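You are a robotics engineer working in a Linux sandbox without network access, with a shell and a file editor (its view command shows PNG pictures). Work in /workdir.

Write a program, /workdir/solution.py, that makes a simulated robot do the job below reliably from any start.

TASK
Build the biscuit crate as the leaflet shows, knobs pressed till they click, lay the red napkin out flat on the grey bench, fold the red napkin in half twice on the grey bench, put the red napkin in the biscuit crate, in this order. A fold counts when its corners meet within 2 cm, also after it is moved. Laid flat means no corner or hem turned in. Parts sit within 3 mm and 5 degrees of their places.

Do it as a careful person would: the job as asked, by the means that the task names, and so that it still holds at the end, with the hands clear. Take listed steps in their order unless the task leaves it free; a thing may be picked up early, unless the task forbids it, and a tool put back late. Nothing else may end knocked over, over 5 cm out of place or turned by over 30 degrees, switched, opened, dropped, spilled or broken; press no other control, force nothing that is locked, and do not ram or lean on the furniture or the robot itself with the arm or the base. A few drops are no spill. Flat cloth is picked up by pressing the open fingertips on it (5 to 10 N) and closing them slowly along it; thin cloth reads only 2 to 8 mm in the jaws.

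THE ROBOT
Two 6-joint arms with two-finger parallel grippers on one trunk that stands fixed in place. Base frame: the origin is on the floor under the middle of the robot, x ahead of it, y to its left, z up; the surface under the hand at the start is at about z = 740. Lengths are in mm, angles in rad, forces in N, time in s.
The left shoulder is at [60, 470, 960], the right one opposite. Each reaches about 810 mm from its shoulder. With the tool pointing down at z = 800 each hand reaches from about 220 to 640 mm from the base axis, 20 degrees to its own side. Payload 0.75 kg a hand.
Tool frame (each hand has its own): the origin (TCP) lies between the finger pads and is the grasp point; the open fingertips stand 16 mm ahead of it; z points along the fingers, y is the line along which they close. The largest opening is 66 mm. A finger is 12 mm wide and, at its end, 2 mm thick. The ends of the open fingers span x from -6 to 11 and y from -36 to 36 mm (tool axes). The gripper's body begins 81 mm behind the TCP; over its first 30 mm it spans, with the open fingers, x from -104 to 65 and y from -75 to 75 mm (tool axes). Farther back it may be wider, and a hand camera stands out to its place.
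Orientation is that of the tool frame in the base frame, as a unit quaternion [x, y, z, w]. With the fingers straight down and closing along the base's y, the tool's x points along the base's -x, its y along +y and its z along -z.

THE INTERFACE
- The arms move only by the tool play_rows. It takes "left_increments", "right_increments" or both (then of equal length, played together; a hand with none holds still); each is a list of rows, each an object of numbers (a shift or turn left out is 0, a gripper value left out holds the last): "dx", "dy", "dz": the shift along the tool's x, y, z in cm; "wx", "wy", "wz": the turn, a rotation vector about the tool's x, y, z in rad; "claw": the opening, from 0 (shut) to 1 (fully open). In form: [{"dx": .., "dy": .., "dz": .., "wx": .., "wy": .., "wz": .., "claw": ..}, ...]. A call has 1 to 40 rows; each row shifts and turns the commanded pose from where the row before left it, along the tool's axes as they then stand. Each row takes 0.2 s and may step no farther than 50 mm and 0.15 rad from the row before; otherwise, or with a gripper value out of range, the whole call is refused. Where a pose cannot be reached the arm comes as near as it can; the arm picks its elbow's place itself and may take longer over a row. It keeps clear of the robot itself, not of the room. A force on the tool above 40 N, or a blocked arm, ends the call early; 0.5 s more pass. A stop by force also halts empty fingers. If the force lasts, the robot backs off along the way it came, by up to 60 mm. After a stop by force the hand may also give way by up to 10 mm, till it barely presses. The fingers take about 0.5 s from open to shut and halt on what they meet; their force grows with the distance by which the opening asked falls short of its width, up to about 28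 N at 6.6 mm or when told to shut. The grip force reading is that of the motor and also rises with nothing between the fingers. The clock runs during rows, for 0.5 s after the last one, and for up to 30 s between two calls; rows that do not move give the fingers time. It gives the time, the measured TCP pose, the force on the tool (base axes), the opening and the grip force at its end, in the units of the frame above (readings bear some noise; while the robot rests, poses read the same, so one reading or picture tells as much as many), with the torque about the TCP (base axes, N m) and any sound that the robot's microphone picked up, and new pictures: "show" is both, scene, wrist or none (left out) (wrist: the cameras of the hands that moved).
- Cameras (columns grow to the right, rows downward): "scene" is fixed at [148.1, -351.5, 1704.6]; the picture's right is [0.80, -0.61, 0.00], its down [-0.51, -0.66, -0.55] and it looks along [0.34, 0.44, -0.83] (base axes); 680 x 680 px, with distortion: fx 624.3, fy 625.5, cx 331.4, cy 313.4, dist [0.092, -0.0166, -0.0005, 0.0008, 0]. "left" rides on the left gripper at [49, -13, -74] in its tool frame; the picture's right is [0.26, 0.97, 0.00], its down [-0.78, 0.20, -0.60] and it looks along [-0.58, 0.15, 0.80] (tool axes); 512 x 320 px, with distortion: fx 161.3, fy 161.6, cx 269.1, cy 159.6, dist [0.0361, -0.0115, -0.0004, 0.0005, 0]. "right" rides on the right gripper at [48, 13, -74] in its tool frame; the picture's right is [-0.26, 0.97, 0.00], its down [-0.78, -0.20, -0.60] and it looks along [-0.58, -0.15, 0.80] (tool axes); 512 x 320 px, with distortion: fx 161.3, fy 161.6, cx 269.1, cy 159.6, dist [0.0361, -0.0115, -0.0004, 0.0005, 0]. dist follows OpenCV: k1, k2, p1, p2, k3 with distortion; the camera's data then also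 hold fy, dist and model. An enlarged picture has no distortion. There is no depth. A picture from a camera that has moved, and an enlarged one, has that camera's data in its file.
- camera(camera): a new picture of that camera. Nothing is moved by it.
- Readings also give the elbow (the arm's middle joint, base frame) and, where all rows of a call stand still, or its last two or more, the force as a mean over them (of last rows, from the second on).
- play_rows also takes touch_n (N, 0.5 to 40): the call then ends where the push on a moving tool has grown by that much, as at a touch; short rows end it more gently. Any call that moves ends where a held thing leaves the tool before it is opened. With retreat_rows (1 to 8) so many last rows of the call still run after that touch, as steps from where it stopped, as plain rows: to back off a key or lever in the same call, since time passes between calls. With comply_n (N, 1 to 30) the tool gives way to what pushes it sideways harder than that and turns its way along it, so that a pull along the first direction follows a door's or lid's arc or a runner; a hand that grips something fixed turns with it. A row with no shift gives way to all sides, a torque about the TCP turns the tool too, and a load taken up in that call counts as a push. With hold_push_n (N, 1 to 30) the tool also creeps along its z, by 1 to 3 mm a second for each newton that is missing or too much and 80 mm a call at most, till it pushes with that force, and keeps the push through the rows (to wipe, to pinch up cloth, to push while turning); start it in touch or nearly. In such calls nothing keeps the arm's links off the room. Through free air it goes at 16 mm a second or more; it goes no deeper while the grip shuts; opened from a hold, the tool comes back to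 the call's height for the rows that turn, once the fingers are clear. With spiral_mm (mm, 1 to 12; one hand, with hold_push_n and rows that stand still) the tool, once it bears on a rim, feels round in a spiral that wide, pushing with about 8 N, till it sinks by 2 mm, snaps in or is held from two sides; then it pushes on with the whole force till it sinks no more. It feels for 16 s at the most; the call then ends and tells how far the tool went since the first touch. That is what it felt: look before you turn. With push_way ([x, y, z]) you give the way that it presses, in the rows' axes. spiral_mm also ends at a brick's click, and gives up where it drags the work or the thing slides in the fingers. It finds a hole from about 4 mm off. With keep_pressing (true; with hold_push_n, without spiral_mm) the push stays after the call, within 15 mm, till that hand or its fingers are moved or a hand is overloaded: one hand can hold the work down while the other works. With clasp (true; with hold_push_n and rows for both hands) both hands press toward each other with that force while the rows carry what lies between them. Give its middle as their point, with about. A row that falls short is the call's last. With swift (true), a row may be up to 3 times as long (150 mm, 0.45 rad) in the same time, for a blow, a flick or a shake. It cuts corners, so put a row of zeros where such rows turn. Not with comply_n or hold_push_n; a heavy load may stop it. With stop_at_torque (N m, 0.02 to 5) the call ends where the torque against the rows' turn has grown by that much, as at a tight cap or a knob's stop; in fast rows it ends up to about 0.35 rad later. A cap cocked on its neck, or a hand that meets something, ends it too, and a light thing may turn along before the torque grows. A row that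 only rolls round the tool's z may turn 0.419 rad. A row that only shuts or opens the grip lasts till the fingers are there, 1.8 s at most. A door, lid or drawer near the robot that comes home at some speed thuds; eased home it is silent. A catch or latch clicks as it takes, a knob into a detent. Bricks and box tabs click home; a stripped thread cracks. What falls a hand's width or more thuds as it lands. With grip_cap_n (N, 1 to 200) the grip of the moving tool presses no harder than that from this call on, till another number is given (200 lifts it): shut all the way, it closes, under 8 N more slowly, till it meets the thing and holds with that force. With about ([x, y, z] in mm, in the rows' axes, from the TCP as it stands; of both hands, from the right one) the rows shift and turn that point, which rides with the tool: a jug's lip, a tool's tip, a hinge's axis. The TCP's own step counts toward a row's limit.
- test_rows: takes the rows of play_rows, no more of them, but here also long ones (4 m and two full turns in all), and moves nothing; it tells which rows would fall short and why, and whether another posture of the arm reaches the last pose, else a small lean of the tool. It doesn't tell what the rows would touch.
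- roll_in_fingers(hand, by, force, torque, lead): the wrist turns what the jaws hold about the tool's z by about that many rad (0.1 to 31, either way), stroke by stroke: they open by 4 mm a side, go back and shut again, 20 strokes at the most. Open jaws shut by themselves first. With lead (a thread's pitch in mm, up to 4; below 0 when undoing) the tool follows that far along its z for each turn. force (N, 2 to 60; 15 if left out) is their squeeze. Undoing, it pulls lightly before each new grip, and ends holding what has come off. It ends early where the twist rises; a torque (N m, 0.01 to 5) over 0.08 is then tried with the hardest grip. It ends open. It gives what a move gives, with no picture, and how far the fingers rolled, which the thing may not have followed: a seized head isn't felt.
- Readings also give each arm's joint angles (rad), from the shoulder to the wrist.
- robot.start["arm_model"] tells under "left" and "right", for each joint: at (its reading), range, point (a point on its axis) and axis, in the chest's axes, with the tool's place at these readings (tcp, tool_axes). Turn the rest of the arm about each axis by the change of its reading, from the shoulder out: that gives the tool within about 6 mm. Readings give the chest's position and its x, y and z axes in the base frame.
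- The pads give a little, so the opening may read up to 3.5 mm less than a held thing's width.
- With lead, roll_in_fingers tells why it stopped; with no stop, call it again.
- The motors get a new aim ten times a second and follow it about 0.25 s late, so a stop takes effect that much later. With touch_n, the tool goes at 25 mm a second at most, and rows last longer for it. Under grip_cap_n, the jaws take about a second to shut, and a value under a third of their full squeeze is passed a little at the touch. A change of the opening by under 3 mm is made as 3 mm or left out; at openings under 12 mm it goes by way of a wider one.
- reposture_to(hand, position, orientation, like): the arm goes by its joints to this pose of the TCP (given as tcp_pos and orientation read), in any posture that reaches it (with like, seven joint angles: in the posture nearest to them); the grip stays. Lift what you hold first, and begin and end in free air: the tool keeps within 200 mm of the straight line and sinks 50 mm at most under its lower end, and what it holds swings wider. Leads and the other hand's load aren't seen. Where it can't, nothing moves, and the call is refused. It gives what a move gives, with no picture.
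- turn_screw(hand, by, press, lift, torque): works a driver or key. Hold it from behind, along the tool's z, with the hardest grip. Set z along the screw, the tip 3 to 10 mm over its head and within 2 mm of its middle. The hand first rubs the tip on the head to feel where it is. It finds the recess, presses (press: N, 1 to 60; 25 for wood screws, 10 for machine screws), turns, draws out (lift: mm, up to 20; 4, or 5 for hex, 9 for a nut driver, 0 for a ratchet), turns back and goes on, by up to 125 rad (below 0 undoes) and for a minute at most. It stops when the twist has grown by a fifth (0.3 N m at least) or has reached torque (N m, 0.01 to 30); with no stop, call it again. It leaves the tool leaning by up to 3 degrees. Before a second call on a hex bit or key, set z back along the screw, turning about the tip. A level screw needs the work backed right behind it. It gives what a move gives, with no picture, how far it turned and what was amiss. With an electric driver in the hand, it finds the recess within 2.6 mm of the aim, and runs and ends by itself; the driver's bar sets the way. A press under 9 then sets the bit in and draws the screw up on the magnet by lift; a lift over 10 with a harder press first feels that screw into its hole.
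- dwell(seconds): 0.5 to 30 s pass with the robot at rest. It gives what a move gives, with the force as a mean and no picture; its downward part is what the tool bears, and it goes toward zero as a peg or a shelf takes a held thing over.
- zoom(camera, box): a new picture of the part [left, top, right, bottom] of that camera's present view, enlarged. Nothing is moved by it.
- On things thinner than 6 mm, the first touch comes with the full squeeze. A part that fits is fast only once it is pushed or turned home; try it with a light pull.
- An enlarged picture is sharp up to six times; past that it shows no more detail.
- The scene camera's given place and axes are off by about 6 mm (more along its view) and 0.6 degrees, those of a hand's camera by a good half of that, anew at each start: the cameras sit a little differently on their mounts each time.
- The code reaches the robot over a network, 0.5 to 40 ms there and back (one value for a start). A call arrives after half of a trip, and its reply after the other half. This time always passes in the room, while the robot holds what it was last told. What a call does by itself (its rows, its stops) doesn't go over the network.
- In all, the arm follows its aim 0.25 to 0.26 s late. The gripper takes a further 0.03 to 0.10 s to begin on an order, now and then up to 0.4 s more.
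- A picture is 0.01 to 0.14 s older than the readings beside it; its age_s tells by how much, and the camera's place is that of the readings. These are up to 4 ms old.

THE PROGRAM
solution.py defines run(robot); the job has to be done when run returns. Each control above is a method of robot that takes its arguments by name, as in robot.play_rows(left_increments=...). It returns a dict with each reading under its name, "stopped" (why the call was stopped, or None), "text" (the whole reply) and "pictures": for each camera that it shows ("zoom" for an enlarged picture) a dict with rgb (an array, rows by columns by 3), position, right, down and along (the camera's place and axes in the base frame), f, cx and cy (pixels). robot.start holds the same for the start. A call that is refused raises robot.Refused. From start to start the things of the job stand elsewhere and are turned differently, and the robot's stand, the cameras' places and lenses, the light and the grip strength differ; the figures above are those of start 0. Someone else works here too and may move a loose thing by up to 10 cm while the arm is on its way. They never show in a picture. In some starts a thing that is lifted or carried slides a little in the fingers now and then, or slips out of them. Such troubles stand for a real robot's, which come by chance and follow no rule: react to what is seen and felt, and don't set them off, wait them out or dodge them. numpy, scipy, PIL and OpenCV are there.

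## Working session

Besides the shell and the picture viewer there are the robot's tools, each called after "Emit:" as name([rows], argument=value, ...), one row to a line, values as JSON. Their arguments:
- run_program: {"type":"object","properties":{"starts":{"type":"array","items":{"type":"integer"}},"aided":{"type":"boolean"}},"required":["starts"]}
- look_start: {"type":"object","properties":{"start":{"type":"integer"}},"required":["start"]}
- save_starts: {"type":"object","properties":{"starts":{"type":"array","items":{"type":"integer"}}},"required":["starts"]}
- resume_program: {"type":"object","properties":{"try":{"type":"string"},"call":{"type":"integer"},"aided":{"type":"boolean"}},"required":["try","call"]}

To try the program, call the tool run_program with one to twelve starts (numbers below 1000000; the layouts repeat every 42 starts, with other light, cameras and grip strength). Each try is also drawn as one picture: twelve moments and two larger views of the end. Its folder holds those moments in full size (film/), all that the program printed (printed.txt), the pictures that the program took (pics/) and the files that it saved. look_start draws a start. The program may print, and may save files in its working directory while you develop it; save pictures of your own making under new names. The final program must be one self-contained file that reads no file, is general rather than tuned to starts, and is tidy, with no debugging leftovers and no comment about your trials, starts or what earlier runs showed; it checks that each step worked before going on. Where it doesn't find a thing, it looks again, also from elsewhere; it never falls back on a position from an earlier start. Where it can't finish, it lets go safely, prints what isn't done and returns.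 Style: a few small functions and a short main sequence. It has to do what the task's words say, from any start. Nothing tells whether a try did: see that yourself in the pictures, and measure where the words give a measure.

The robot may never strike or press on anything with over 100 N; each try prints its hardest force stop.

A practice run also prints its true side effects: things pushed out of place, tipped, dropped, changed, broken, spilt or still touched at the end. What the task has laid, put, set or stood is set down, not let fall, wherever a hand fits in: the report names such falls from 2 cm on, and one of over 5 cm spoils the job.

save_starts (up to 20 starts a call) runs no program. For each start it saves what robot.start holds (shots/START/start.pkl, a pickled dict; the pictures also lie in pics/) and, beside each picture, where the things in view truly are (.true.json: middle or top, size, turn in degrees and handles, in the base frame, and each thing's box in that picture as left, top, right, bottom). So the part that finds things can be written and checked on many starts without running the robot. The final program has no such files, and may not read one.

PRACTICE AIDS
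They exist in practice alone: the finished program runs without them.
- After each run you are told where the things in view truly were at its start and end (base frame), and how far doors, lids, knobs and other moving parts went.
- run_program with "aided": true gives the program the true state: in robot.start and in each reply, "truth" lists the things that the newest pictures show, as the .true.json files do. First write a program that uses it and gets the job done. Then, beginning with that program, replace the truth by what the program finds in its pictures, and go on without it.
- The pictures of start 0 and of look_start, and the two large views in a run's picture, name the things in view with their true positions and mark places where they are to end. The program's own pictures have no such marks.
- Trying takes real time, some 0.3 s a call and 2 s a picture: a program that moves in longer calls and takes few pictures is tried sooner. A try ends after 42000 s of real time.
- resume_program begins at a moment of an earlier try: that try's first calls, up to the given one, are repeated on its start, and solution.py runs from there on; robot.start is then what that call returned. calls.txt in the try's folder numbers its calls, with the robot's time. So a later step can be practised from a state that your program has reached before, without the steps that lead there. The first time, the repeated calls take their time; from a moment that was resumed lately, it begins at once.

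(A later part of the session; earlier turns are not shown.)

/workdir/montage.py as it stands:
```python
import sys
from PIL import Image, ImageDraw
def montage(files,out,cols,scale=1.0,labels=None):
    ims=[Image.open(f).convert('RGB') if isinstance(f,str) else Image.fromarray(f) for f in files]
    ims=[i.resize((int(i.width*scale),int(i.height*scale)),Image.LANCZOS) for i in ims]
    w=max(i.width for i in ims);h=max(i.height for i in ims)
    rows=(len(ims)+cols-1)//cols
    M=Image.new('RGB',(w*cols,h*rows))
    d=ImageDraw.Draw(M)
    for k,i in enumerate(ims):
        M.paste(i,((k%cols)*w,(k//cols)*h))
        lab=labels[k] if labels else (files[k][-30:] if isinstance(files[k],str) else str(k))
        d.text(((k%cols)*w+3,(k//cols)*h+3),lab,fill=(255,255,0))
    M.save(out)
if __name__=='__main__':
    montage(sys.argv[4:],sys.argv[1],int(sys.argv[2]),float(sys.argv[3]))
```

```bash
cd /workdir && cat lib/e_fit.py lib/f_parts.py
```

```text
# ---------------------------------------------------------------- fitting shapes to pictures

class Guess:
    """The pose of a thing or a camera, and how unsure it is (mm along and degrees about its own axes)."""

    def __init__(self, T, shape=None, shift=0.0, tilt=0.0):
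        self.shape, self.seen, self.matched = shape, 0, 0
        self.expect(T, shift, tilt)

    def expect(self, T, shift=0.0, tilt=0.0, axes=None):
        self.T = self.prior = T
        spread = np.r_[np.ones(3) * shift + 1e-3, np.radians(np.ones(3) * tilt) + 1e-6]
        axes = np.kron(np.eye(2), T[:3, :3] if axes is None else axes)
        self.stiffness, self.doubt = axes / spread ** 2 @ axes.T, axes * spread ** 2 @ axes.T
        return self

    @property
    def corners(self):
        return apply(self.T, self.shape.corners)

    @property
    def share(self):
        """The share of its edges that the last fit found in the pictures."""
        return self.matched / max(self.seen, 40)


def blocked(things, starts, ways, shrink=0.12):
    hit = np.zeros(len(starts), bool)
    for thing in things:
        hit |= thing.shape.crossed(apply(inv(thing.T), starts), ways @ thing.T[:3, :3], shrink)
    return hit


def visible_edges(thing, things, picture, eye, outline_only):
    """Edge points of the thing that the camera should see, their normals in the picture, and which are outline."""
    shape, T = thing.shape, thing.T
    sight = apply(inv(T), eye[:3, 3]) - shape.points
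    front = np.einsum("nkj,nj->nk", shape.faces, unit(sight))
    outline = front[:, 0] * front[:, 1] < 0
    crease = (front.min(1) > 0.12) & (shape.sharp | shape.rim)
    points = apply(T, shape.points)
    pixels = picture.project(points, eye)
    inside = np.all((pixels > 4) & (pixels < picture.size - 5), axis=1) & (apply(inv(eye), points)[:, 2] > 20)
    i = np.flatnonzero(inside & (outline if outline_only else outline | crease))
    i = i[~blocked(things, points[i], eye[:3, 3] - points[i])]
    along = picture.project(apply(T, shape.points[i] + 0.1 * shape.along[i]), eye) - pixels[i]
    outward = unit(shape.faces[i].sum(1)) @ T[:3, :3].T
    normals = unit(along[:, ::-1] * [1, -1])
    normals *= np.sign(((picture.project(points[i] + 0.1 * outward, eye) - pixels[i]) * normals).sum(1) + 1e-9)[:, None]
    cells = np.column_stack([pixels[i] // 5, np.round(normals * 1.5)]).astype(int)
    keep = np.unique(cells, axis=0, return_index=True)[1]
    i, normals, outward = i[keep], normals[keep], outward[keep]
    beside = points[i] + 0.6 * outward
    alike = [t for t in things if t.shape.colour == shape.colour]
    free = outline[i] & ~blocked(alike, beside, 400 * unit(beside - eye[:3, 3]), 0)
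    keep = free if outline_only else np.ones(len(i), bool)
    return shape.points[i][keep], pixels[i][keep], normals[keep], free[keep]


def profiles(image, pixels, normals, reach):
    """The image along each normal, from -reach to reach pixels."""
    at = (pixels[:, None] + normals[:, None] * np.arange(-reach, reach + 1)[:, None] - 0.5).astype(np.float32)
    across = (normals[:, None, ::-1] * [1.2, -1.2]).astype(np.float32)
    return np.mean([cv2.remap(image, at + k * across, None, cv2.INTER_LINEAR, borderMode=cv2.BORDER_REPLICATE)
                    for k in (-1, 0, 1)], axis=0)


def find_edges(picture, colour, pixels, normals, free, reach, coarse):
    """How far along each normal the edge lies in the picture, and how clear it is (0 to 1)."""
    pad = 6
    own = ndimage.uniform_filter1d(profiles(picture.likeness(colour), pixels, normals, reach + pad), 4, axis=1, origin=-1)
    dark = profiles(picture.likeness("robot"), pixels, normals, reach + pad)
    span = np.arange(pad, pad + 2 * reach + 1)
    before, after = own[:, span - 3], own[:, span + 2]
    clear = 1 - dark[:, span + 3]
    if coarse:
        score = np.maximum(before - after, 0) * clear
    else:
        line = profiles(picture.smooth, pixels, normals, reach + pad)
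        slope = np.linalg.norm(line[:, span + 1] - line[:, span - 1], axis=2)
        broad = np.linalg.norm(line[:, span + 4] - line[:, span - 4], axis=2)
        slope *= (slope > 0.3 * broad)
        strength = slope / (slope + 6 + 0.04 * line[:, span].mean(2))
        peak = slope >= ndimage.maximum_filter1d(slope, 3, axis=1)
        score = strength * peak * clear * np.maximum(before, 0.05) * np.where(free[:, None], 1 - 0.7 * after, 0.8)
    offsets = span - pad - reach
    best = np.argmax(score * np.exp(-0.6 * (offsets / reach) ** 2), axis=1)
    rows, found = np.arange(len(best)), offsets[best].astype(float)
    if not coarse:
        a, b, c = (np.linalg.norm(line[rows, span[best] + k + 1] - line[rows, span[best] + k - 1], axis=1) for k in (-1, 0, 1))
        found += np.clip(0.5 * (a - c) / np.minimum(a - 2 * b + c, -1e-6), -1, 1)
    return found, np.clip(score[rows, best] * 2 - 0.3, 0, 1)


def fit(views, things, others=(), reaches=(8, 5, 3, 1.5, 0.8, 0.6)):
    """Moves the things and the cameras until the things' edges lie on those in the pictures.

    views: (picture, Guess of its camera); others: things that only hide; reaches: how far (mm) each round looks."""
    unknowns = list(things) + list({id(eye): eye for _, eye in views}.values())
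    slot = {id(g): slice(6 * k, 6 * k + 6) for k, g in enumerate(unknowns)}
    for reach in reaches:
        coarse, matches = reach > 2.0, []
        for thing in things:
            thing.seen = thing.matched = 0
            for picture, eye in views:
                points, pixels, normals, free = visible_edges(thing, list(things) + list(others), picture, eye.T, coarse)
                if len(points) < 4:
                    continue
                scale = picture.f / np.median(apply(inv(eye.T) @ thing.T, points)[:, 2])
                span = int(np.clip(reach * scale, 5 if coarse else 2, 70))
                found, clear = find_edges(picture, thing.shape.colour, pixels, normals, free, span, coarse)
                matches.append((thing, picture, eye, points, normals, (pixels * normals).sum(1) + found, clear, span, scale))
        for shrink in (1.0, 0.6, 0.4, 0.3):
            H = block_diag(*[g.stiffness for g in unknowns])
            pull = np.concatenate([g.stiffness @ gap(g.T, g.prior) for g in unknowns])
            for thing, picture, eye, points, normals, target, clear, span, scale in matches:
                world = apply(thing.T, points)
                local = apply(inv(eye.T), world)
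                miss = target - (picture.project(world, eye.T) * normals).sum(1)
                slope = np.column_stack([normals, -(normals * local[:, :2]).sum(1) / local[:, 2]])
                slope = (slope * picture.f / local[:, 2:]) @ eye.T[:3, :3].T
                J = np.zeros((len(world), len(H)))
                J[:, slot[id(thing)]] = np.hstack([slope, np.cross(world - thing.T[:3, 3], slope)])
                J[:, slot[id(eye)]] = -np.hstack([slope, np.cross(world - eye.T[:3, 3], slope)])
                width = max(span * shrink, 0.8)
                noise = (0.5 * width + 2 if coarse else 0.6) + 0.15 * scale
                weight = clear / (1 + (miss / width) ** 2) ** 2 / noise ** 2 / 8
                H += J.T @ (J * weight[:, None])
                pull += J.T @ (weight * miss)
                if shrink == 0.3:
                    thing.seen += len(miss)
                    thing.matched += int(((np.abs(miss) < max(1.0, 0.4 * scale)) & (clear > 0.2)).sum())
            step = np.linalg.solve(H, pull)
            for g in unknowns:
                g.T = nudged(g.T, step[slot[id(g)]])
    doubt = np.linalg.inv(H)
    for g in unknowns:
        g.doubt = doubt[slot[id(g)], slot[id(g)]]
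    return matches


def paint(things, to_pixels, eye, size):
    """A picture of the things as the eye sees them: in each pixel the number of the thing, or -1."""
    canvas = np.full(size[::-1], -1, np.int16)
    solids = [(k, apply(thing.T, vertices)) for k, thing in enumerate(things) for vertices in thing.shape.vertices]
    for k, points in sorted(solids, key=lambda s: -np.linalg.norm(s[1].mean(0) - eye[:3, 3]) - 1e3 * (s[1][:, 2].max() < BENCH + 9)):
        cv2.fillConvexPoly(canvas, cv2.convexHull(np.round((to_pixels(points) - 0.5) * 8).astype(np.int32)), k, shift=3)
    return canvas


def search(picture, eye, things, reach, yaws, cell=2.5):
    """Shifts and turns a group of things over the bench to where its colours suit the picture best. Gives that score."""
    middle = np.vstack([t.corners for t in things]).mean(0)
    half = int(max(np.linalg.norm(t.corners - middle, axis=1).max() for t in things) / cell) + 25
    span = np.arange(-half - int(reach / cell), half + int(reach / cell)) * cell + cell / 2
    plane = middle + span[None, :, None] * X + span[:, None, None] * Y
    at = (picture.project(plane, eye) - 0.5).astype(np.float32)
    flat = lambda image: cv2.remap(image, at, None, cv2.INTER_LINEAR)
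    free = flat(1 - picture.likeness("robot"))
    signs = {colour: (2 * flat(picture.likeness(colour)) - 1) * free for colour in {t.shape.colour for t in things} - {"grey"}}
    on_plane = lambda p: (eye[:2, 3] + (p - eye[:3, 3])[:, :2] * ((middle[2] - eye[2, 3]) / (p[:, 2:] - eye[2, 3])) - middle[:2]) / cell + half
    best = (-np.inf, None)
    for yaw in yaws:
        motion = frame(middle, turn(Z, yaw)) @ frame(-middle)
        labels = paint([Guess(motion @ t.T, t.shape) for t in things], on_plane, eye, (2 * half, 2 * half))
        ring = cv2.dilate(np.uint8(labels >= 0), np.ones((11, 11))) & (labels < 0)
        score = 0
        for colour, sign in signs.items():
            own = np.isin(labels, [k for k, t in enumerate(things) if t.shape.colour == colour])
            weights = own / max(own.sum(), 200) - 0.5 * ring / ring.sum()
            score = score + cv2.matchTemplate(sign, weights.astype(np.float32), cv2.TM_CCORR) / (1.5 * len(signs))
        _, top, _, (column, row) = cv2.minMaxLoc(score)
        best = max(best, (top, shifted(motion, (np.array([column, row, int(reach / cell)]) - int(reach / cell)) * cell)), key=lambda b: b[0])
    for thing in things:
        thing.T = best[1] @ thing.T
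    return best[0]


# ---------------------------------------------------------------- the parts of the crate

FLOOR, POST_TOP, PEG_TOP, PITCH = 8.0, 58.6, 77.6, 115.0     # heights over the bench; grooves and pegs lie at +-PITCH


def base_shape():
    plate = np.vstack([block([-125.5, 125.5], [-125.5, 125.5], [0, FLOOR]), block([-126, 126], [-126, 126], [0.5, 7.5])])
    ribs = [slab([(a, FLOOR), (b, FLOOR), (a, POST_TOP - 4), (b, POST_TOP - 4), (a + 1.5, POST_TOP), (b - 1.5, POST_TOP)],
                 [104, 110]) for a, b in ((104, 111.6), (118.4, 126))]
    post = [block([110, 126], [110, 126], [FLOOR, POST_TOP]), *ribs, *(rib[:, [1, 0, 2]] for rib in ribs),
            lathe([(3.9, POST_TOP), (3.9, PEG_TOP - 3), (2.8, PEG_TOP)], (PITCH, PITCH))]
    return Shape("wood", [plate] + [solid @ turn(Z, 90 * k).T for k in range(4) for solid in post])


def side_shape(colour):
    arch = slab([(90 * np.cos(a), 50 + 22 * np.sin(a)) for a in np.linspace(0, np.pi, 25)], [-3, 3])
    return Shape(colour, [block([-109, 109], [-3, 3], [0, 50])] + [arch] * (colour == "cream"))


def rail_shape():
    leg = [(46.8, 8), (37.3, 8), (37.3, 32)] + [(35.5 + 11.3 * np.cos(a), 30.7 + 11.3 * np.sin(a)) for a in np.linspace(0, np.pi / 2, 5)]
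    solids = [block([-126, 126], [-11, 11], [0, 8]), block([-37.5, 37.5], [-6, 6], [32, 42])]
    return Shape("brown", solids + [slab([(s * x, z) for x, z in leg], [-6, 6]) for s in (1, -1)],
                 holes=[(np.array([s * PITCH, 0, 8]), 4.35) for s in (1, -1)])


BASE, RAIL = base_shape(), rail_shape()
RED, CREAM, GREEN = map(side_shape, ("red", "cream", "green"))
KNOB = Shape("red", [lathe([(8.5, 0), (8.5, 8)]), lathe([(8.5, 8), (11, 16), (11, 21), (6.3, 28)])])
RACK = Shape("grey", [block([-121, 121], [-68, 68], [0, 11.5])])
```

```bash
cd /workdir && cat lib/g_arm.py lib/h_cell.py lib/i_find.py lib/dev.py
```

```text
# ---------------------------------------------------------------- arms

UPPER, FOREARM, HAND, ELBOW_OFFSET = 305.85, 300.0, 199.8, 0.196
FLANGE = np.array([[0.0, 0, 1], [0, 1, 0], [-1, 0, 0]])
LIMITS = np.array([[-2.9, 2.9], [-1.7, 1.19], [0.5, 2.9], [-2.9, 2.9], [-1.65, 2.05], [-2.9, 2.9]])
EASY = np.array([0, 0, 0, 0, 1.0, 0])


def links(q):
    """Elbow, wrist and tool pose at the joint angles q, from the shoulder."""
    waist = rotation(q[0] * Z)
    fore = waist @ rotation((q[1] + q[2] - np.pi / 2) * Y) @ rotation(q[3] * X)
    R = fore @ rotation(q[4] * Y) @ rotation(q[5] * X) @ FLANGE
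    elbow = UPPER * waist @ [np.sin(q[1] + ELBOW_OFFSET), 0, np.cos(q[1] + ELBOW_OFFSET)]
    wrist = elbow + FOREARM * fore[:, 0]
    return elbow, wrist, frame(wrist + HAND * R[:, 2], R)


def angles(T, near):
    """Joint angles for a tool pose (from the shoulder), the wrist's as near as can be to `near`."""
    w = T[:3, 3] - HAND * T[:3, 2]
    span = np.linalg.norm(w)
    bend = np.arccos(np.clip((span ** 2 - UPPER ** 2 - FOREARM ** 2) / (2 * UPPER * FOREARM), -1, 1))
    q = [np.arctan2(w[1], w[0]),
         np.arccos(w[2] / span) - np.arctan2(FOREARM * np.sin(bend), UPPER + FOREARM * np.cos(bend)) - ELBOW_OFFSET,
         bend + ELBOW_OFFSET]
    rest = (rotation(q[0] * Z) @ rotation((q[1] + q[2] - np.pi / 2) * Y)).T @ T[:3, :3] @ FLANGE.T
    a, b, c = np.arctan2(rest[1, 0], -rest[2, 0]), np.arccos(np.clip(rest[0, 0], -1, 1)), np.arctan2(rest[0, 1], rest[0, 2])
    wrists = [near[3:] + wrap(np.array(v) - near[3:], 2 * np.pi) for v in ((a, b, c), (a + np.pi, -b, c + np.pi))]
    return np.r_[q, min(wrists, key=lambda v: np.abs(v - near[3:]) @ [1, 1, 0.3])]


def line(start, *stops, step=25.0):
    """Poses along straight lines from the start through the stops."""
    path = [start]
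    for T in stops:
        A, d = path[-1], gap(path[-1], T)
        n = int(np.ceil(max(np.linalg.norm(d[:3]) / step, np.linalg.norm(d[3:]) / min(0.1, step / 150), 0.5)))
        path += [nudged(A, d * (i + 1) / n) for i in range(n)]
    return path[1:]


class Arm:
    """One arm. pose is where the tool truly is, goal where it was last sent, aim what the motors were told for that."""

    def __init__(self, robot, side):
        self.robot, self.side, self.camera = robot, side, Camera(robot, side)
        self.signs = np.array([-1, 1, 1, -1, 1, -1]) if side == "left" else np.ones(6)
        self.shoulder = np.add(robot.start["chest position"], robot.start["arm_model"][side]["point"][1])
        self.errors = np.zeros(15)       # of the joints' zeros, of the shoulder's place, and of the camera's mount
        self.sightings = []
        self.read(robot.start)
        self.goal, self.q, self.aim, self.way = self.pose, self.joints, self.told(self.joints), np.ones(6)
        self.trim = np.zeros(6)
        self.mount = inv(self.aim) @ self.camera.first.eye

    def read(self, reply):
        get = lambda name: np.array(reply[f"{self.side}_{name}"], float)
        told = frame(get("tcp_pos") - self.shoulder, Rotation.from_quat(get("orientation")).as_matrix())
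        self.joints = angles(told, np.delete(get("joint angles"), 2) * self.signs)
        self.width, self.force = float(get("width")), get("wrist_force")
        self.stopped, self.text = reply["stopped"], reply["text"]

    @property
    def pose(self):
        return self.forward(self.joints, self.errors)

    def told(self, q):
        return shifted(links(q)[2], self.shoulder)

    def forward(self, q, errors):
        return shifted(links(q + errors[:6])[2], self.shoulder + errors[6:9])

    def posture(self, T, near=EASY):
        """The joint readings at which the tool truly is at T; None where it is out of reach."""
        q = angles(shifted(T, -self.shoulder - self.errors[6:9]), near) - self.errors[:6]
        return q if np.all(q > LIMITS[:, 0]) and np.all(q < LIMITS[:, 1]) else None

    def postures(self, path, q):
        """The joint readings along a path that begins next to q; None where the arm cannot follow it."""
        found = [q]
        for T in path:
            found.append(self.posture(T, found[-1]))
            if found[-1] is None or np.abs(found[-1] - found[-2]).max() > 0.6:
                return None
        return found[1:]

    # the camera on the hand

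    def joints_of(self, picture):
        return angles(shifted(picture.eye @ inv(self.mount), -self.shoulder), self.joints)

    def eye(self, q, errors=None):
        errors = self.errors if errors is None else errors
        return self.forward(q, errors) @ nudged(self.mount, errors[9:])

    def learn(self, q, eye):
        """Takes in where the camera was found to be at these joint readings, and works out the arm's errors anew."""
        noise = eye.doubt + np.diag(np.repeat([0.3, 0.001], 3)) ** 2
        self.sightings.append((q, eye.T, np.linalg.cholesky(np.linalg.inv(noise)).T))
        usual = np.r_[np.radians([1, 0.7, 0.7, 3, 3, 3]), 5, 5, 3, 4, 4, 4, np.radians([0.35] * 3)]
        misses = lambda x: np.concatenate([x] + [w @ gap(self.eye(q, x * usual), T) for q, T, w in self.sightings])
        self.errors = least_squares(misses, self.errors / usual, loss="soft_l1", f_scale=3).x * usual

    # moving

    def aim_for(self, q, lead=True):
        """What to tell the motors for these readings. Friction holds each joint back, most of all a rising shoulder."""
        if lead:
            self.way = np.where(np.abs(q - self.q) > 0.0015, np.sign(q - self.q), self.way)
        self.q = q
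        rising = 0.65 + 0.004 * np.hypot(*links(q)[1][:2])
        lag = np.where(self.way > 0, [-0.12, 0.25, 0.0, -0.15, -0.25, -0.15], [0.12, rising, 0.7, 0.15, 0.25, 0.15])
        return self.told(q - np.radians(lag) + self.trim)

    def aims(self, path, lead):
        postures = self.postures(path, self.q)
        if postures is None:
            raise Failed(f"the {self.side} arm cannot reach {path[-1][:3, 3].round()}")
        return [self.aim] + [self.aim_for(q, lead) for q in postures]

    def took(self, reply, path, aims, exact):
        """Notes a reply. After a stop, or a push that the robot made by itself, the aim is about where the tool is."""
        self.read(reply)
        self.goal, self.aim = path[-1], aims[-1]
        if self.stopped or not exact:
            self.goal, self.q, self.aim = self.pose, self.joints, self.told(self.joints)

    def play(self, path, width=None, lead=True, **options):
        return play({self: path}, width, lead, **options)

    def move(self, *stops, step=25.0, rest=0, **options):
        path = line(self.goal, *stops, step=step)
        return self.play(path + path[-1:] * rest, **options)

    def grip(self, width, rows=3, **options):
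        self.play([self.goal] * rows, width, **options)

    def swing(self, T, q=None):
        """Goes to T by the joints, through free air."""
        q = self.posture(T) if q is None else q
        if q is None:
            raise Failed(f"the {self.side} arm cannot reach {T[:3, 3].round()}")
        self.trim = np.zeros(6)
        aim = self.aim_for(q)
        self.took(self.robot.reposture_to(
            hand=self.side, position=aim[:3, 3].tolist(), orientation=Rotation.from_matrix(aim[:3, :3]).as_quat().tolist(),
            like=np.insert(q * self.signs, 2, 0).tolist()), [T], [aim], True)


def play(paths, width=None, lead=True, **options):
    """Plays a path for one arm, or equally long ones for both. True if it ran to its end."""
    aims = {arm: arm.aims(path, lead) for arm, path in paths.items()}
    count = len(next(iter(paths.values())))
    rows = {arm: [] for arm in paths}
    for i, opening in enumerate(np.broadcast_to(width, count)):
        steps = {arm: gap(poses[i], poses[i + 1]) for arm, poses in aims.items()}
        parts = int(max(max(np.linalg.norm(d[:3]) / 48, np.linalg.norm(d[3:]) / 0.145) for d in steps.values())) + 1
        for (arm, d), k in itertools.product(steps.items(), range(parts)):
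            axes = nudged(aims[arm][i], d * k / parts)[:3, :3]
            row = dict(zip(("dx", "dy", "dz", "wx", "wy", "wz"), (np.r_[d[:3] @ axes / 10, d[3:] @ axes] / parts).tolist()))
            rows[arm].append(row if opening is None else dict(row, claw=float(opening) / OPENING))
    first = next(iter(paths))
    for i in range(0, len(rows[first]), 40):
        reply = first.robot.play_rows(**{arm.side + "_increments": rows[arm][i:i + 40] for arm in paths}, **options)
        if reply["stopped"]:
            break
    for arm, path in paths.items():
        arm.took(reply, path, aims[arm], "hold_push_n" not in options)
    return not reply["stopped"]


# ---------------------------------------------------------------- looking

CLOSE = (3, 1.5, 0.8, 0.6)               # how far (mm) the rounds of a fit look for an edge
NEAR = (8, 5) + CLOSE
FAR = (30, 20, 12) + NEAR


class Cell:
    """The robot, and what is known of the things on the bench."""

    def __init__(self, robot):
        self.robot = robot
        self.arms = self.left, self.right = Arm(robot, "left"), Arm(robot, "right")
        self.scene = Camera(robot, "scene")
        self.scene_eye = self.scene.first.eye
        self.things = []

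    def views(self, regions, arms=(), scene=True, trust=1.0):
        """Enlarged pictures of each region (a set of points), each with a Guess of its camera."""
        views = []
        if scene:
            eye = Guess(self.scene_eye, None, 0.3 * trust, 0.02 * trust)
            views += [(self.scene.shoot(self.scene.box_round(points, eye.T)), eye) for points in regions]
        for arm in arms:
            pictures = [arm.camera.shoot(arm.camera.box_round(points, arm.eye(arm.joints))) for points in regions]
            eye = Guess(arm.eye(arm.joints_of(pictures[len(pictures) // 2])), None, trust, 0.15 * trust)
            views += [(picture, eye) for picture in pictures]
        return views

    def fit(self, views, things, reaches=NEAR):
        fit(views, things, [t for t in self.things if t not in things], reaches)


def aimed(arm, target, distance, bearing, elevation, roll=0.0):
    """The tool pose from which the hand's camera sees the target clear of the fingers."""
    sight = -(np.cos(np.radians(elevation)) * level(bearing) + np.sin(np.radians(elevation)) * Z)
    right = unit(np.cross(Z, sight))
    axes = np.column_stack([right, np.cross(sight, right), sight]) @ turn(Z, roll) @ turn(X, -25)
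    return frame(target - distance * sight, axes) @ inv(arm.mount)


def park(arm):
    arm.swing(frame([250, 560 if arm.side == "left" else -450, 1020], pointing_down()))


def calibrate(cell, arm, base):
    """Finds the errors of an arm's readings by looking at the crate's base from several sides."""
    side = 1 if arm.side == "left" else -1
    for distance, turned, elevation, roll in ((300, 0, 55, 0), (260, 35, 65, 50), (300, -30, 45, -40), (240, 20, 80, -50),
                                              (360, 30, 40, 10), (260, -15, 60, 60), (330, 0, 70, 0)):
        target = base.T[:3, 3] + 30 * Z
        T = aimed(arm, target, distance, heading(arm.shoulder - target) + side * turned, elevation, side * roll)
        if arm.posture(T) is None:
            continue
        arm.swing(T)
        arm.grip(OPENING, 1)
        base.expect(base.T)
        picture = arm.camera.shoot()
        eye = Guess(arm.eye(arm.joints_of(picture)), None, 10, 4)
        cell.fit([(picture, eye)], [base], (30,) + FAR)
        pictures = [arm.camera.shoot(arm.camera.box_round(apply(base.T, block(xs, ys, [0, 80])), eye.T, 0))
                    for xs in ((-140, -40), (40, 140)) for ys in ((-140, -40), (40, 140))]
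        cell.fit([(picture, eye) for picture in pictures], [base], CLOSE)
        log('cal', arm.side, base.matched, base.seen, gap(eye.prior, eye.T)[:3], np.degrees(gap(eye.prior, eye.T)[3:]))
        if base.share > 0.45:
            arm.learn(arm.joints_of(pictures[2]), eye)
    log('errors', np.degrees(arm.errors[:6]), arm.errors[6:12])


# ---------------------------------------------------------------- finding the parts

KIT = ((GREEN, -90, 8), (CREAM, -55, 8), (RED, -20, 8), (GREEN, 15, 8), (RAIL, 53, 20), (RAIL, 96, 20))   # as they stand on their board


def survey(cell):
    """Finds the base and the board of parts, and with them the scene camera's true place."""
    picture = cell.scene.shoot()
    base = Guess(frame([450, 100, BENCH]), BASE)
    parts = [Guess(frame([475, 400 + y, BENCH + z]), shape) for shape, y, z in KIT]
    rack = Guess(parts[1].T @ frame(17.5 * Y), RACK)
    scores = search(picture, picture.eye, [base], 250, range(-45, 45, 3)), search(picture, picture.eye, parts + [rack], 220, range(-30, 31, 3))
    cell.things = [base, *parts, rack]
    views = cell.views([base.corners, np.vstack([p.corners for p in parts])], trust=25)
    for reaches in (NEAR, CLOSE):
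        base.expect(base.T, (8, 8, 0), (0, 0, 3))
        for part in parts:
            part.expect(part.T, (8, 8, 0), (0.2, 0, 2))
        cell.fit(views, [base, *parts], reaches)
    rack.T = parts[1].T @ frame(17.5 * Y)
    cell.scene_eye = views[0][1].T
    draw('survey', views, cell.things[:-1], cell.things)
    log('survey', *scores, [round(t.share, 2) for t in cell.things], deg(gap(views[0][1].prior, views[0][1].T)))
    return base, parts


import time, pickle, os
np.set_printoptions(precision=1, suppress=True, linewidth=200)
LOG = open('log.txt', 'w')
CLOCK = [0.0, 0]
def log(*a):
    print('%4.0f #%d' % tuple(CLOCK), *['%.2f' % x if isinstance(x, float) else x for x in a], file=LOG); LOG.flush()
class Spy:
    def __init__(s, robot): s.r = robot; s.start = robot.start; s.Refused = robot.Refused
    def __getattr__(s, n):
        f = getattr(s.r, n)
        def g(**k):
            CLOCK[1] += 1
            r = f(**k)
            if 'clock' in r: CLOCK[0] = r['clock']
            if r.get('stopped'): log('   STOP', n, r['stopped'][:150])
            for l in r.get('text', '').split('\n'):
                if 'sound' in l or 'hear' in l: log('   SOUND', l[:150])
            return r
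        return g
def rep(a, tag=''):
    g = gap(a.goal, a.pose)
    log(tag, a.side[0], 'p', a.pose[:3, 3], 'err', g[:3], np.degrees(g[3:]), 'F', a.force, 'w', a.width)
def truths(robot, cam='scene'):
    return robot.camera(camera=cam).get('truth', [])
def truth(robot, name, cam='scene'):
    return [t for t in truths(robot, cam) if t['name'] == name]
def true_frame(t,z=740,dyaw=90):
    return frame([*t['centre'][:2],z],turn(Z,t['yaw']+dyaw))
def deg(g): return np.r_[g[:3], np.degrees(g[3:])]
def draw(name, views, things, others=()):
    ims=[]
    for pic, eye in views:
        im = pic.rgb.copy()
        for t in things:
            pts,px,n,free=visible_edges(t,list(things)+[o for o in others if o not in things],pic,eye.T,False)
            for p,f in zip(px,free):
                x,y=p.astype(int); im[y:y+2,x:x+2]=(0,255,255) if f else (0,0,255)
        k=400/im.shape[0]
        ims.append(cv2.resize(im,None,fx=k,fy=k,interpolation=cv2.INTER_AREA if k<1 else cv2.INTER_CUBIC))
    cv2.imwrite('v%04d_%s.jpg' % (CLOCK[1], name), np.hstack(ims)[..., ::-1])
```

```bash
cd /workdir && cat exp/e7.py exp/e8.py load.py mk.sh
```

```text
def rel(part, seat):
    D = inv(seat) @ part.T
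    return apply(D, [[-109, 0, 0], [109, 0, 0]]) - [[-109, 0, 0], [109, 0, 0]], np.degrees(gap(np.eye(4), D)[3:])

def plan(arm, part, seat, height):
    best = None
    for flip, half, lean in itertools.product((0, 180), (0, 180), (0, 10, -10, 20, -20, 30, -30)):
        hold = frame([0, 0, height], turn(Y, lean) @ pointing_down(flip))
        S = seat @ frame(R=turn(Z, half))
        qs = [arm.posture(shifted(T @ hold, up * Z)) for T in (part.T, S) for up in (0, 110)]
        if any(q is None for q in qs): continue
        cost = abs(lean) / 10 + sum(6 * max(0, 1.0 - q[2]) + 0.1 * abs(q[5]) + 3 * max(0, 0.5 - q[4]) for q in qs)
        if best is None or cost < best[0]: best = cost, hold, S, (flip, half, lean)
    log('plan', best[0], best[3])
    return best[1:3]

def observe(cell, part, base, tag):
    L, R = cell.arms
    ends = [apply(part.T, block([x - 25, x + 25], [-20, 20], [-50, 50])) for x in (-105, 105)]
    views = cell.views(ends, [R]) + cell.views([np.vstack([part.corners, base.corners])], [R])
    views = views[:4] + [(views[4][0], views[0][1]), (views[5][0], views[2][1])]
    L.read(cell.robot.dwell(seconds=0.5)) if False else None
    q = L.joints_of(L.camera.shoot()); L.joints = q
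    part.expect(part.T, (4, 1.5, 4), (0.7, 3, 0.7)); base.expect(base.T, (3, 3, 0), (0, 0, 1))
    cell.fit(views, [part, base])
    draw(tag, views, [part, base], cell.things)
    log('obs', tag, part.matched, part.seen, base.matched, base.seen, 'part', deg(gap(part.prior, part.T)), 'base', deg(gap(base.prior, base.T))[[0, 1, 5]], 'sd', np.sqrt(np.diag(part.doubt))[:3])

def run(robot):
    robot = Spy(robot)
    cell = Cell(robot); L, R = cell.arms
    park(R); park(L)
    tr = truths(robot)
    named = lambda n: [t for t in tr if t['name'] == n]
    base = Guess(true_frame(named('crate base')[0]), BASE, (3, 3, 0), (0, 0, 1))
    flat = dict(shift=(2, 2, 0), tilt=(0.2, 0, 0.5))
    cream, red, g1, g2 = [Guess(true_frame(t, 748, 0), s, **flat) for n, s in (('cream arched side', CREAM), ('red star side', RED), ('green fir side', GREEN)) for t in named(n)]
    rails = [Guess(true_frame(t, 760, 0), RAIL, **flat) for t in named('handle rail')]
    rack = Guess(cream.T @ frame([0, 17.5, 0]), RACK)
    cell.things = [base, cream, red, g1, g2, *rails, rack]
    views = cell.views([base.corners, np.vstack([p.corners for p in cell.things[1:]])], trust=25)
    cell.fit(views[:1], [base], FAR); cell.fit(views, cell.things[:-1], NEAR)
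    draw('first', views, cell.things[:-1], cell.things)
    cell.scene_eye = views[0][1].T
    log([(t.matched, t.seen) for t in cell.things], deg(gap(views[0][1].prior, views[0][1].T)))
    calibrate(cell, L, base); park(L); calibrate(cell, R, base)
    for name, part, at, yaw in (('cream', cream, (1, 0), 90), ('red', red, (-1, 0), 90), ('g1', g1, (0, -1), 0), ('g2', g2, (0, 1), 0)):
        place = frame([at[0] * PITCH, at[1] * PITCH, FLOOR], turn(Z, yaw))
        hold, seat = plan(L, part, base.T @ place, part.shape.corners[:, 2].max() - 9)
        place = inv(base.T) @ seat
        R.swing(aimed(R, seat[:3, 3] * 0.6 + base.T[:3, 3] * 0.4 + 40 * Z, 400, -105, 36))
        L.swing(shifted(part.T @ hold, 120 * Z))
        L.move(shifted(part.T @ hold, 45 * Z), width=20, rest=1); rep(L, 'above')
        L.move(part.T @ hold, step=8, rest=1); rep(L, 'at')
        L.grip(0, 4); rep(L, 'shut')
        hold = inv(part.T) @ L.pose; log('hold', hold[:3, 3])
        L.move(shifted(L.goal, 25 * Z), step=6); rep(L, 'out')
        L.move(shifted(L.goal, 100 * Z)); rep(L, 'lifted')
        L.swing(shifted(base.T @ place @ hold, 130 * Z))
        L.move(shifted(base.T @ place @ hold, 82 * Z), step=10, rest=2); rep(L, 'hover')
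        for up in (82, 55):
            part.T = L.pose @ inv(hold)
            observe(cell, part, base, name + str(up))
            hold = inv(part.T) @ L.pose; log('hold', hold[:3, 3], 'rel', *rel(part, base.T @ place))
            L.trim += 0.5 * (L.q - L.joints)
            if up == 82:
                L.move(shifted(base.T @ place @ hold, 74 * Z), shifted(base.T @ place @ hold, 55 * Z), step=4, rest=2); rep(L, 'low')
        L.move(shifted(base.T @ place @ hold, 53 * Z), shifted(base.T @ place @ hold, 40 * Z), step=2, rest=2); rep(L, 'in?')
        for k in range(3):
            if (L.pose[2, 3] - L.goal[2, 3]) < 4: break
            part.T = L.pose @ inv(hold); observe(cell, part, base, name + 'stuck'); log('rel', *rel(part, base.T @ place))
            T = L.goal
            L.play([nudged(T, np.r_[(2 + k) * level(a) * min(1, a / 360), 0, 0, 0.012 * np.sin(np.radians(a * 0.6))]) for a in range(0, 1080, 45)] + [T, T], lead=False); rep(L, 'wiggled')
        L.move(shifted(base.T @ place @ hold, 20 * Z), step=5, rest=1); rep(L, 'half')
        if (L.pose[2, 3] - L.goal[2, 3]) < 6:
            L.move(shifted(base.T @ place @ hold, -3 * Z), step=5, rest=1); rep(L, 'down')
        L.grip(24, 3)
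        L.move(shifted(L.goal, 120 * Z))
        part.T = base.T @ place
        observe(cell, part, base, name + 'done'); log('rel', *rel(part, base.T @ place))


def rel(part, seat, h=115):
    D = inv(seat) @ part.T
    return (apply(D, [[-h, 0, 0], [h, 0, 0]]) - [[-h, 0, 0], [h, 0, 0]]).ravel(), np.degrees(gap(np.eye(4), D)[3:])

def plan(arm, part, seat, height, ups):
    best = None
    for flip, half, lean in itertools.product((0, 180), (0, 180), (0, 10, -10, 20, -20, 30, -30, 40, -40)):
        hold = frame([0, 0, height], turn(Y, lean) @ pointing_down(flip))
        S = seat @ frame(R=turn(Z, half))
        qs = [arm.posture(shifted(T @ hold, up * Z)) for T in (part.T, S) for up in (0, ups)]
        if any(q is None for q in qs): continue
        cost = abs(lean) / 10 + sum(3 * max(0, 1.0 - q[2]) + 0.1 * abs(q[5]) + 3 * max(0, 0.5 - q[4]) for q in qs)
        if best is None or cost < best[0]: best = cost, hold, S, (flip, half, lean)
    log('plan', best[0], best[3])
    return best[1:3]

def observe(cell, part, base, tag):
    L, R = cell.arms
    ends = [apply(part.T, block([x - 25, x + 25], [-20, 20], [-50, 30])) for x in (-105, 105)]
    views = cell.views(ends + [np.vstack([part.corners, base.corners])], [R], False)
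    L.joints = L.joints_of(L.camera.shoot())
    part.expect(part.T, (4, 1, 4), (0.7, 3, 0.7)); base.expect(base.T, (3, 3, 0), (0, 0, 1))
    cell.fit(views, [part, base])
    draw(tag, views, [part, base], cell.things)
    log('obs', tag, part.share, base.share, 'part', deg(gap(part.prior, part.T)), 'base', deg(gap(base.prior, base.T))[[0, 1, 5]])

def keep(views): return [dict(rgb=p.rgb, f=p.f, centre=p.centre, eye=e.T) for p, e in views]

def run(robot):
    robot = Spy(robot)
    cell = Cell(robot); L, R = cell.arms
    park(R); park(L)
    base, parts = survey(cell)
    calibrate(cell, L, base); park(L); calibrate(cell, R, base)
    out = {'hand': [], 'knob': []}
    R.swing(aimed(R, np.array([380, 130, 960.]), 330, -100, 10))
    for yaw, w in ((80, 66), (80, 0), (-10, 66), (170, 66), (-100, 30)):
        T = frame([380, 130, 920], pointing_down(yaw))
        if L.posture(T) is None: continue
        L.swing(T); L.grip(w, 4)
        v = cell.views([apply(T, block([-110, 110], [-80, 80], [20, -200])), apply(T, block([-40, 40], [-40, 40], [20, -50]))], [R], False)
        out['hand'].append((L.pose, L.width, keep(v)))
    park(R); L.grip(66)
    for t in truth(robot, 'red corner knob')[:4]:
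        c = np.array(t['centre'])
        T = frame(c + [0, 0, 110], pointing_down(heading(c - L.shoulder)))
        L.swing(T); L.grip(66, 1)
        out['knob'].append((t, keep(cell.views([c + block([-16, 16], [-16, 16], [-16, 16])], [L]))))
    pickle.dump(out, open('out.pkl', 'wb'))
    goal = frame([398, 75, BENCH], turn(Z, -3))
    hold = frame([-PITCH, PITCH, 45], pointing_down(0))
    L.swing(shifted(base.T @ hold, 110 * Z)); L.move(shifted(base.T @ hold, 65 * Z), width=46, rest=1)
    L.move(base.T @ hold, step=8, rest=1); L.grip(0, 4); rep(L, 'post')
    L.play([T @ hold for T in line(base.T, goal, step=5)] + [goal @ hold] * 2); rep(L, 'dragged')
    L.grip(46); L.move(shifted(L.goal, 110 * Z)); park(L)
    base.expect(goal, (15, 15, 0), (0, 0, 6)); cell.fit(cell.views([base.corners]), [base], FAR); log('base', base.share, deg(gap(goal, base.T)))
    R.swing(aimed(R, base.T[:3, 3] + 40 * Z, 400, -110, 36))
    for name, part, side in (('railR', parts[4], -1), ('railL', parts[5], 1)):
        place = frame([0, side * PITCH, POST_TOP])
        hold, seat = plan(L, part, base.T @ place, 35, 60)
        place = inv(base.T) @ seat
        L.swing(shifted(part.T @ hold, 120 * Z))
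        L.move(shifted(part.T @ hold, 45 * Z), width=28, rest=1); rep(L, 'above')
        L.move(part.T @ hold, step=8, rest=1); rep(L, 'at')
        L.grip(0, 4); rep(L, 'shut')
        hold = inv(part.T) @ L.pose; log('hold', hold[:3, 3]); hold[1, 3] = 0
        L.move(shifted(L.goal, 25 * Z), step=6); rep(L, 'out')
        L.move(shifted(L.goal, 80 * Z)); rep(L, 'lifted')
        at = lambda up: shifted(base.T @ place @ hold, up * Z)
        L.swing(at(60))
        for attempt in range(4):
            L.move(at(34), step=8, rest=2); rep(L, 'hover')
            part.T = L.pose @ inv(hold); observe(cell, part, base, name)
            hold = inv(part.T) @ L.pose; log('hold', hold[:3, 3], 'rel', *rel(part, base.T @ place))
            L.trim += 0.5 * (L.q - L.joints)
            L.move(at(24), step=4, rest=3); rep(L, 'low')
            L.move(at(12), step=2, rest=2); rep(L, 'in?')
            part.T = L.pose @ inv(hold); observe(cell, part, base, name + 'in'); r = rel(part, base.T @ place); log('rel', *r)
            if max(r[0][2], r[0][5]) > 15.5:
                T = L.goal
                L.play([nudged(T, np.r_[2.5 * level(a) * min(1, a / 540), 0, 0, 0.008 * np.sin(np.radians(a * 0.6))]) for a in range(0, 1080, 45)] + [T, T], lead=False); rep(L, 'wiggled')
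                part.T = L.pose @ inv(hold); observe(cell, part, base, name + 'wig'); r = rel(part, base.T @ place); log('rel', *r)
            if max(r[0][2], r[0][5]) <= 15.5: break
            L.move(shifted(L.goal, 35 * Z), step=6)
        L.move(at(-4), step=4, rest=2); rep(L, 'down')
        L.grip(30, 3)
        L.move(shifted(L.goal, 70 * Z))
        part.T = base.T @ place
        observe(cell, part, base, name + 'done'); log('rel', *rel(part, base.T @ place))
import glob
for _f in sorted(glob.glob('/workdir/lib/[a-z]_*.py')):
    exec(compile(open(_f).read(), _f, 'exec'))
import pickle, json, time
from PIL import Image
from montage import montage
np.set_printoptions(precision=2, suppress=True, linewidth=200)
def pic_of(d,white=(1,1,1)):
    E=d['eye']
    return Picture(dict(rgb=d['rgb'],f=d['f'],cx=d['centre'][0],cy=d['centre'][1],right=E[:3,0],down=E[:3,1],along=E[:3,2],position=E[:3,3]),d.get('white',white))
def overlay(pic,eye,things,up=1,others=()):
    im=cv2.resize(pic.rgb,None,fx=up,fy=up,interpolation=cv2.INTER_CUBIC).copy()
    for t in things:
        pts,px,n,free=visible_edges(t,list(things)+list(others),pic,eye,False)
        for p,f in zip(px,free):
            x,y=(p*up).astype(int); im[y:y+1+(up>1),x:x+1+(up>1)]=(0,255,255) if f else (0,0,255)
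    return im
def rectify(pic,eye,T,origin,u,v,ur,vr,k=12,grid=2):
    us=np.arange(ur[0],ur[1],1/k); vs=np.arange(vr[1],vr[0],-1/k)
    P=np.array(origin,float)+us[None,:,None]*np.array(u)+vs[:,None,None]*np.array(v)
    px=(pic.project(apply(T,P),eye)-0.5).astype(np.float32)
    im=cv2.remap(pic.rgb,px,None,cv2.INTER_CUBIC).copy()
    for a in range(int(np.ceil(ur[0])),int(ur[1])+1):
        if a%grid: continue
        x=int((a-ur[0])*k)
        for b in range(int(np.ceil(vr[0])),int(vr[1])+1):
            if b%grid: continue
            y=int((vr[1]-b)*k); cv2.circle(im,(x,y),1 if (a%10==0 or b%10==0) else 0,(0,0,255),-1)
        if a%(5*grid)==0 or grid<=2 and a%4==0: cv2.putText(im,str(a),(x-8,im.shape[0]-4),0,0.35,(0,0,0),1)
    for b in range(int(np.ceil(vr[0])),int(vr[1])+1):
        if b%(5*grid)==0 or grid<=2 and b%4==0: cv2.putText(im,str(b),(1,int((vr[1]-b)*k)+3),0,0.35,(0,0,0),1)
    return im
#!/bin/bash
# usage: mk.sh exp-file
cd /workdir; cat lib/[a-z]_*.py lib/dev.py "$@" > solution.py; python3 -c "import ast;ast.parse(open('solution.py').read())"
```

```bash
cd /workdir && cat > t11.py <<'E'
from load import *
ims=[]
for s in (3,29,27):
    o=pickle.load(open(f'runs/014_start{s}/out.pkl','rb'))
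    for t,views in o['knob']:
        print(s,t)
        for v in views:
            im=v['rgb']; k=300/im.shape[0]
            ims.append(cv2.resize(im,None,fx=k,fy=k,interpolation=cv2.INTER_AREA))
rows=[np.hstack(ims[i:i+4]) for i in range(0,len(ims),4)]
cv2.imwrite('/tmp/k.png',np.vstack(rows)[...,::-1])
print([v['rgb'].shape for v in views],[v['f'] for v in views])
E
python3 t11.py; ls start0 start0/pics shots/3 shots/3/pics; cat shots/3/pics/*scene.true.json | head -c 5000
```

```text
3 {'name': 'red corner knob', 'centre': [303.0, 489.0, 759.0], 'size': [22.0, 22.0, 28.0], 'yaw': -78.0, 'tilt': 82, 'foot_top_z': [744.0, 774.0]}
3 {'name': 'red corner knob', 'centre': [277.0, 421.0, 752.0], 'size': [22.0, 22.0, 28.0], 'yaw': 149.0, 'tilt': 100, 'foot_top_z': [736.0, 767.0]}
3 {'name': 'red corner knob', 'centre': [320.0, 347.0, 759.0], 'size': [22.0, 22.0, 28.0], 'yaw': -102.0, 'tilt': 82, 'foot_top_z': [742.0, 776.0]}
3 {'name': 'red corner knob', 'centre': [268.0, 248.0, 750.0], 'size': [22.0, 22.0, 28.0], 'yaw': -119.0, 'tilt': 84, 'foot_top_z': [733.0, 768.0]}
29 {'name': 'red corner knob', 'centre': [310.0, 470.0, 762.0], 'size': [22.0, 22.0, 28.0], 'yaw': -90.0, 'tilt': 0, 'foot_top_z': [748.0, 776.0]}
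29 {'name': 'red corner knob', 'centre': [418.0, 258.0, 751.0], 'size': [22.0, 22.0, 28.0], 'yaw': -155.0, 'tilt': 82, 'foot_top_z': [736.0, 766.0]}
29 {'name': 'red corner knob', 'centre': [324.0, 391.0, 759.0], 'size': [22.0, 22.0, 28.0], 'yaw': 116.0, 'tilt': 82, 'foot_top_z': [744.0, 774.0]}
29 {'name': 'red corner knob', 'centre': [310.0, 310.0, 762.0], 'size': [22.0, 22.0, 28.0], 'yaw': -90.0, 'tilt': 0, 'foot_top_z': [748.0, 776.0]}
27 {'name': 'red corner knob', 'centre': [269.0, 515.0, 750.0], 'size': [22.0, 22.0, 28.0], 'yaw': -31.0, 'tilt': 84, 'foot_top_z': [733.0, 768.0]}
27 {'name': 'red corner knob', 'centre': [312.0, 418.0, 762.0], 'size': [22.0, 22.0, 28.0], 'yaw': -87.0, 'tilt': 0, 'foot_top_z': [748.0, 776.0]}
27 {'name': 'red corner knob', 'centre': [315.0, 364.0, 762.0], 'size': [22.0, 22.0, 28.0], 'yaw': -87.0, 'tilt': 0, 'foot_top_z': [748.0, 776.0]}
27 {'name': 'red corner knob', 'centre': [340.0, 330.0, 759.0], 'size': [22.0, 22.0, 28.0], 'yaw': 40.0, 'tilt': 82, 'foot_top_z': [744.0, 774.0]}
[(680, 680, 3), (320, 512, 3)] [4619.7, 931.0]
shots/3:
pics
start.pkl

shots/3/pics:
000_left.json
000_left.png
000_left.true.json
000_right.json
000_right.png
000_right.true.json
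000_scene.json
000_scene.png
000_scene.true.json

start0:
pics

start0/pics:
000_left.json
000_left.png
000_right.json
000_right.png
000_scene.json
000_scene.png
{"time_s": 0.0, "things": [{"name": "crate base", "centre": [493.0, 64.0, 779.0], "size": [252.0, 252.0, 78.0], "yaw": -78.0, "tilt": 0, "foot_top_z": [740.0, 818.0], "box": [211, 259, 449, 479]}, {"name": "green fir side", "centre": [475.0, 405.0, 773.0], "size": [218.0, 6.0, 50.0], "yaw": 0.0, "tilt": 0, "foot_top_z": [748.0, 798.0], "box": [178, 180, 306, 232]}, {"name": "red star side", "centre": [475.0, 370.0, 773.0], "size": [218.0, 6.0, 50.0], "yaw": 0.0, "tilt": 0, "foot_top_z": [748.0, 798.0], "box": [183, 194, 313, 247]}, {"name": "cream arched side", "centre": [475.0, 335.0, 784.0], "size": [218.0, 6.0, 72.0], "yaw": 0.0, "tilt": 0, "foot_top_z": [748.0, 820.0], "box": [189, 209, 321, 255]}, {"name": "green fir side", "centre": [475.0, 300.0, 773.0], "size": [218.0, 6.0, 50.0], "yaw": 0.0, "tilt": 0, "foot_top_z": [748.0, 798.0], "box": [253, 224, 328, 262]}, {"name": "handle rail", "centre": [475.0, 486.0, 781.0], "size": [252.0, 22.0, 42.0], "yaw": 0.0, "tilt": 0, "foot_top_z": [760.0, 802.0], "box": [156, 156, 301, 205]}, {"name": "handle rail", "centre": [475.0, 443.0, 781.0], "size": [252.0, 22.0, 42.0], "yaw": 0.0, "tilt": 0, "foot_top_z": [760.0, 802.0], "box": [162, 172, 310, 222]}, {"name": "red corner knob", "centre": [303.0, 489.0, 759.0], "size": [22.0, 22.0, 28.0], "yaw": -78.0, "tilt": 82, "foot_top_z": [744.0, 774.0], "box": [122, 199, 140, 213]}, {"name": "red corner knob", "centre": [277.0, 421.0, 752.0], "size": [22.0, 22.0, 28.0], "yaw": 149.0, "tilt": 100, "foot_top_z": [736.0, 767.0], "box": [118, 231, 133, 250]}, {"name": "red corner knob", "centre": [320.0, 347.0, 759.0], "size":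 [22.0, 22.0, 28.0], "yaw": -102.0, "tilt": 82, "foot_top_z": [742.0, 776.0], "box": [152, 255, 172, 271]}, {"name": "red corner knob", "centre": [268.0, 248.0, 750.0], "size": [22.0, 22.0, 28.0], "yaw": -119.0, "tilt": 84, "foot_top_z": [733.0, 768.0], "box": [134, 315, 151, 330]}, {"name": "red napkin", "centre": [428.0, -245.0, 756.0], "corners": [[346.0, -326.0, 755.0], [532.0, -329.0, 741.0], [537.0, -155.0, 741.0], [411.0, -115.0, 749.0]], "top_z": 805.0, "own_corners": [[388.0, -284.0, 741.0], [329.0, -239.0, 754.0], [415.0, -145.0, 741.0], [532.0, -329.0, 741.0]], "lies_open": 0.35, "box": [287, 477, 466, 658]}, {"name": "grey bench", "top": [645.0, 30.0, 740.0], "size": [1204.0, 780.0], "yaw": 90.0}, {"name": "biscuit crate", "top": [493.0, 64.0, 749.0], "size": [208.0, 208.0], "yaw": -78.0}, {"name": "crate parts board", "centre": [450.0, 390.0, 750.0], "size": [225.0, 320.0, 20.0], "yaw": -90.0, "tilt": 0, "foot_top_z": [740.0, 760.0], "box": [124, 162, 347, 294]}]}
```

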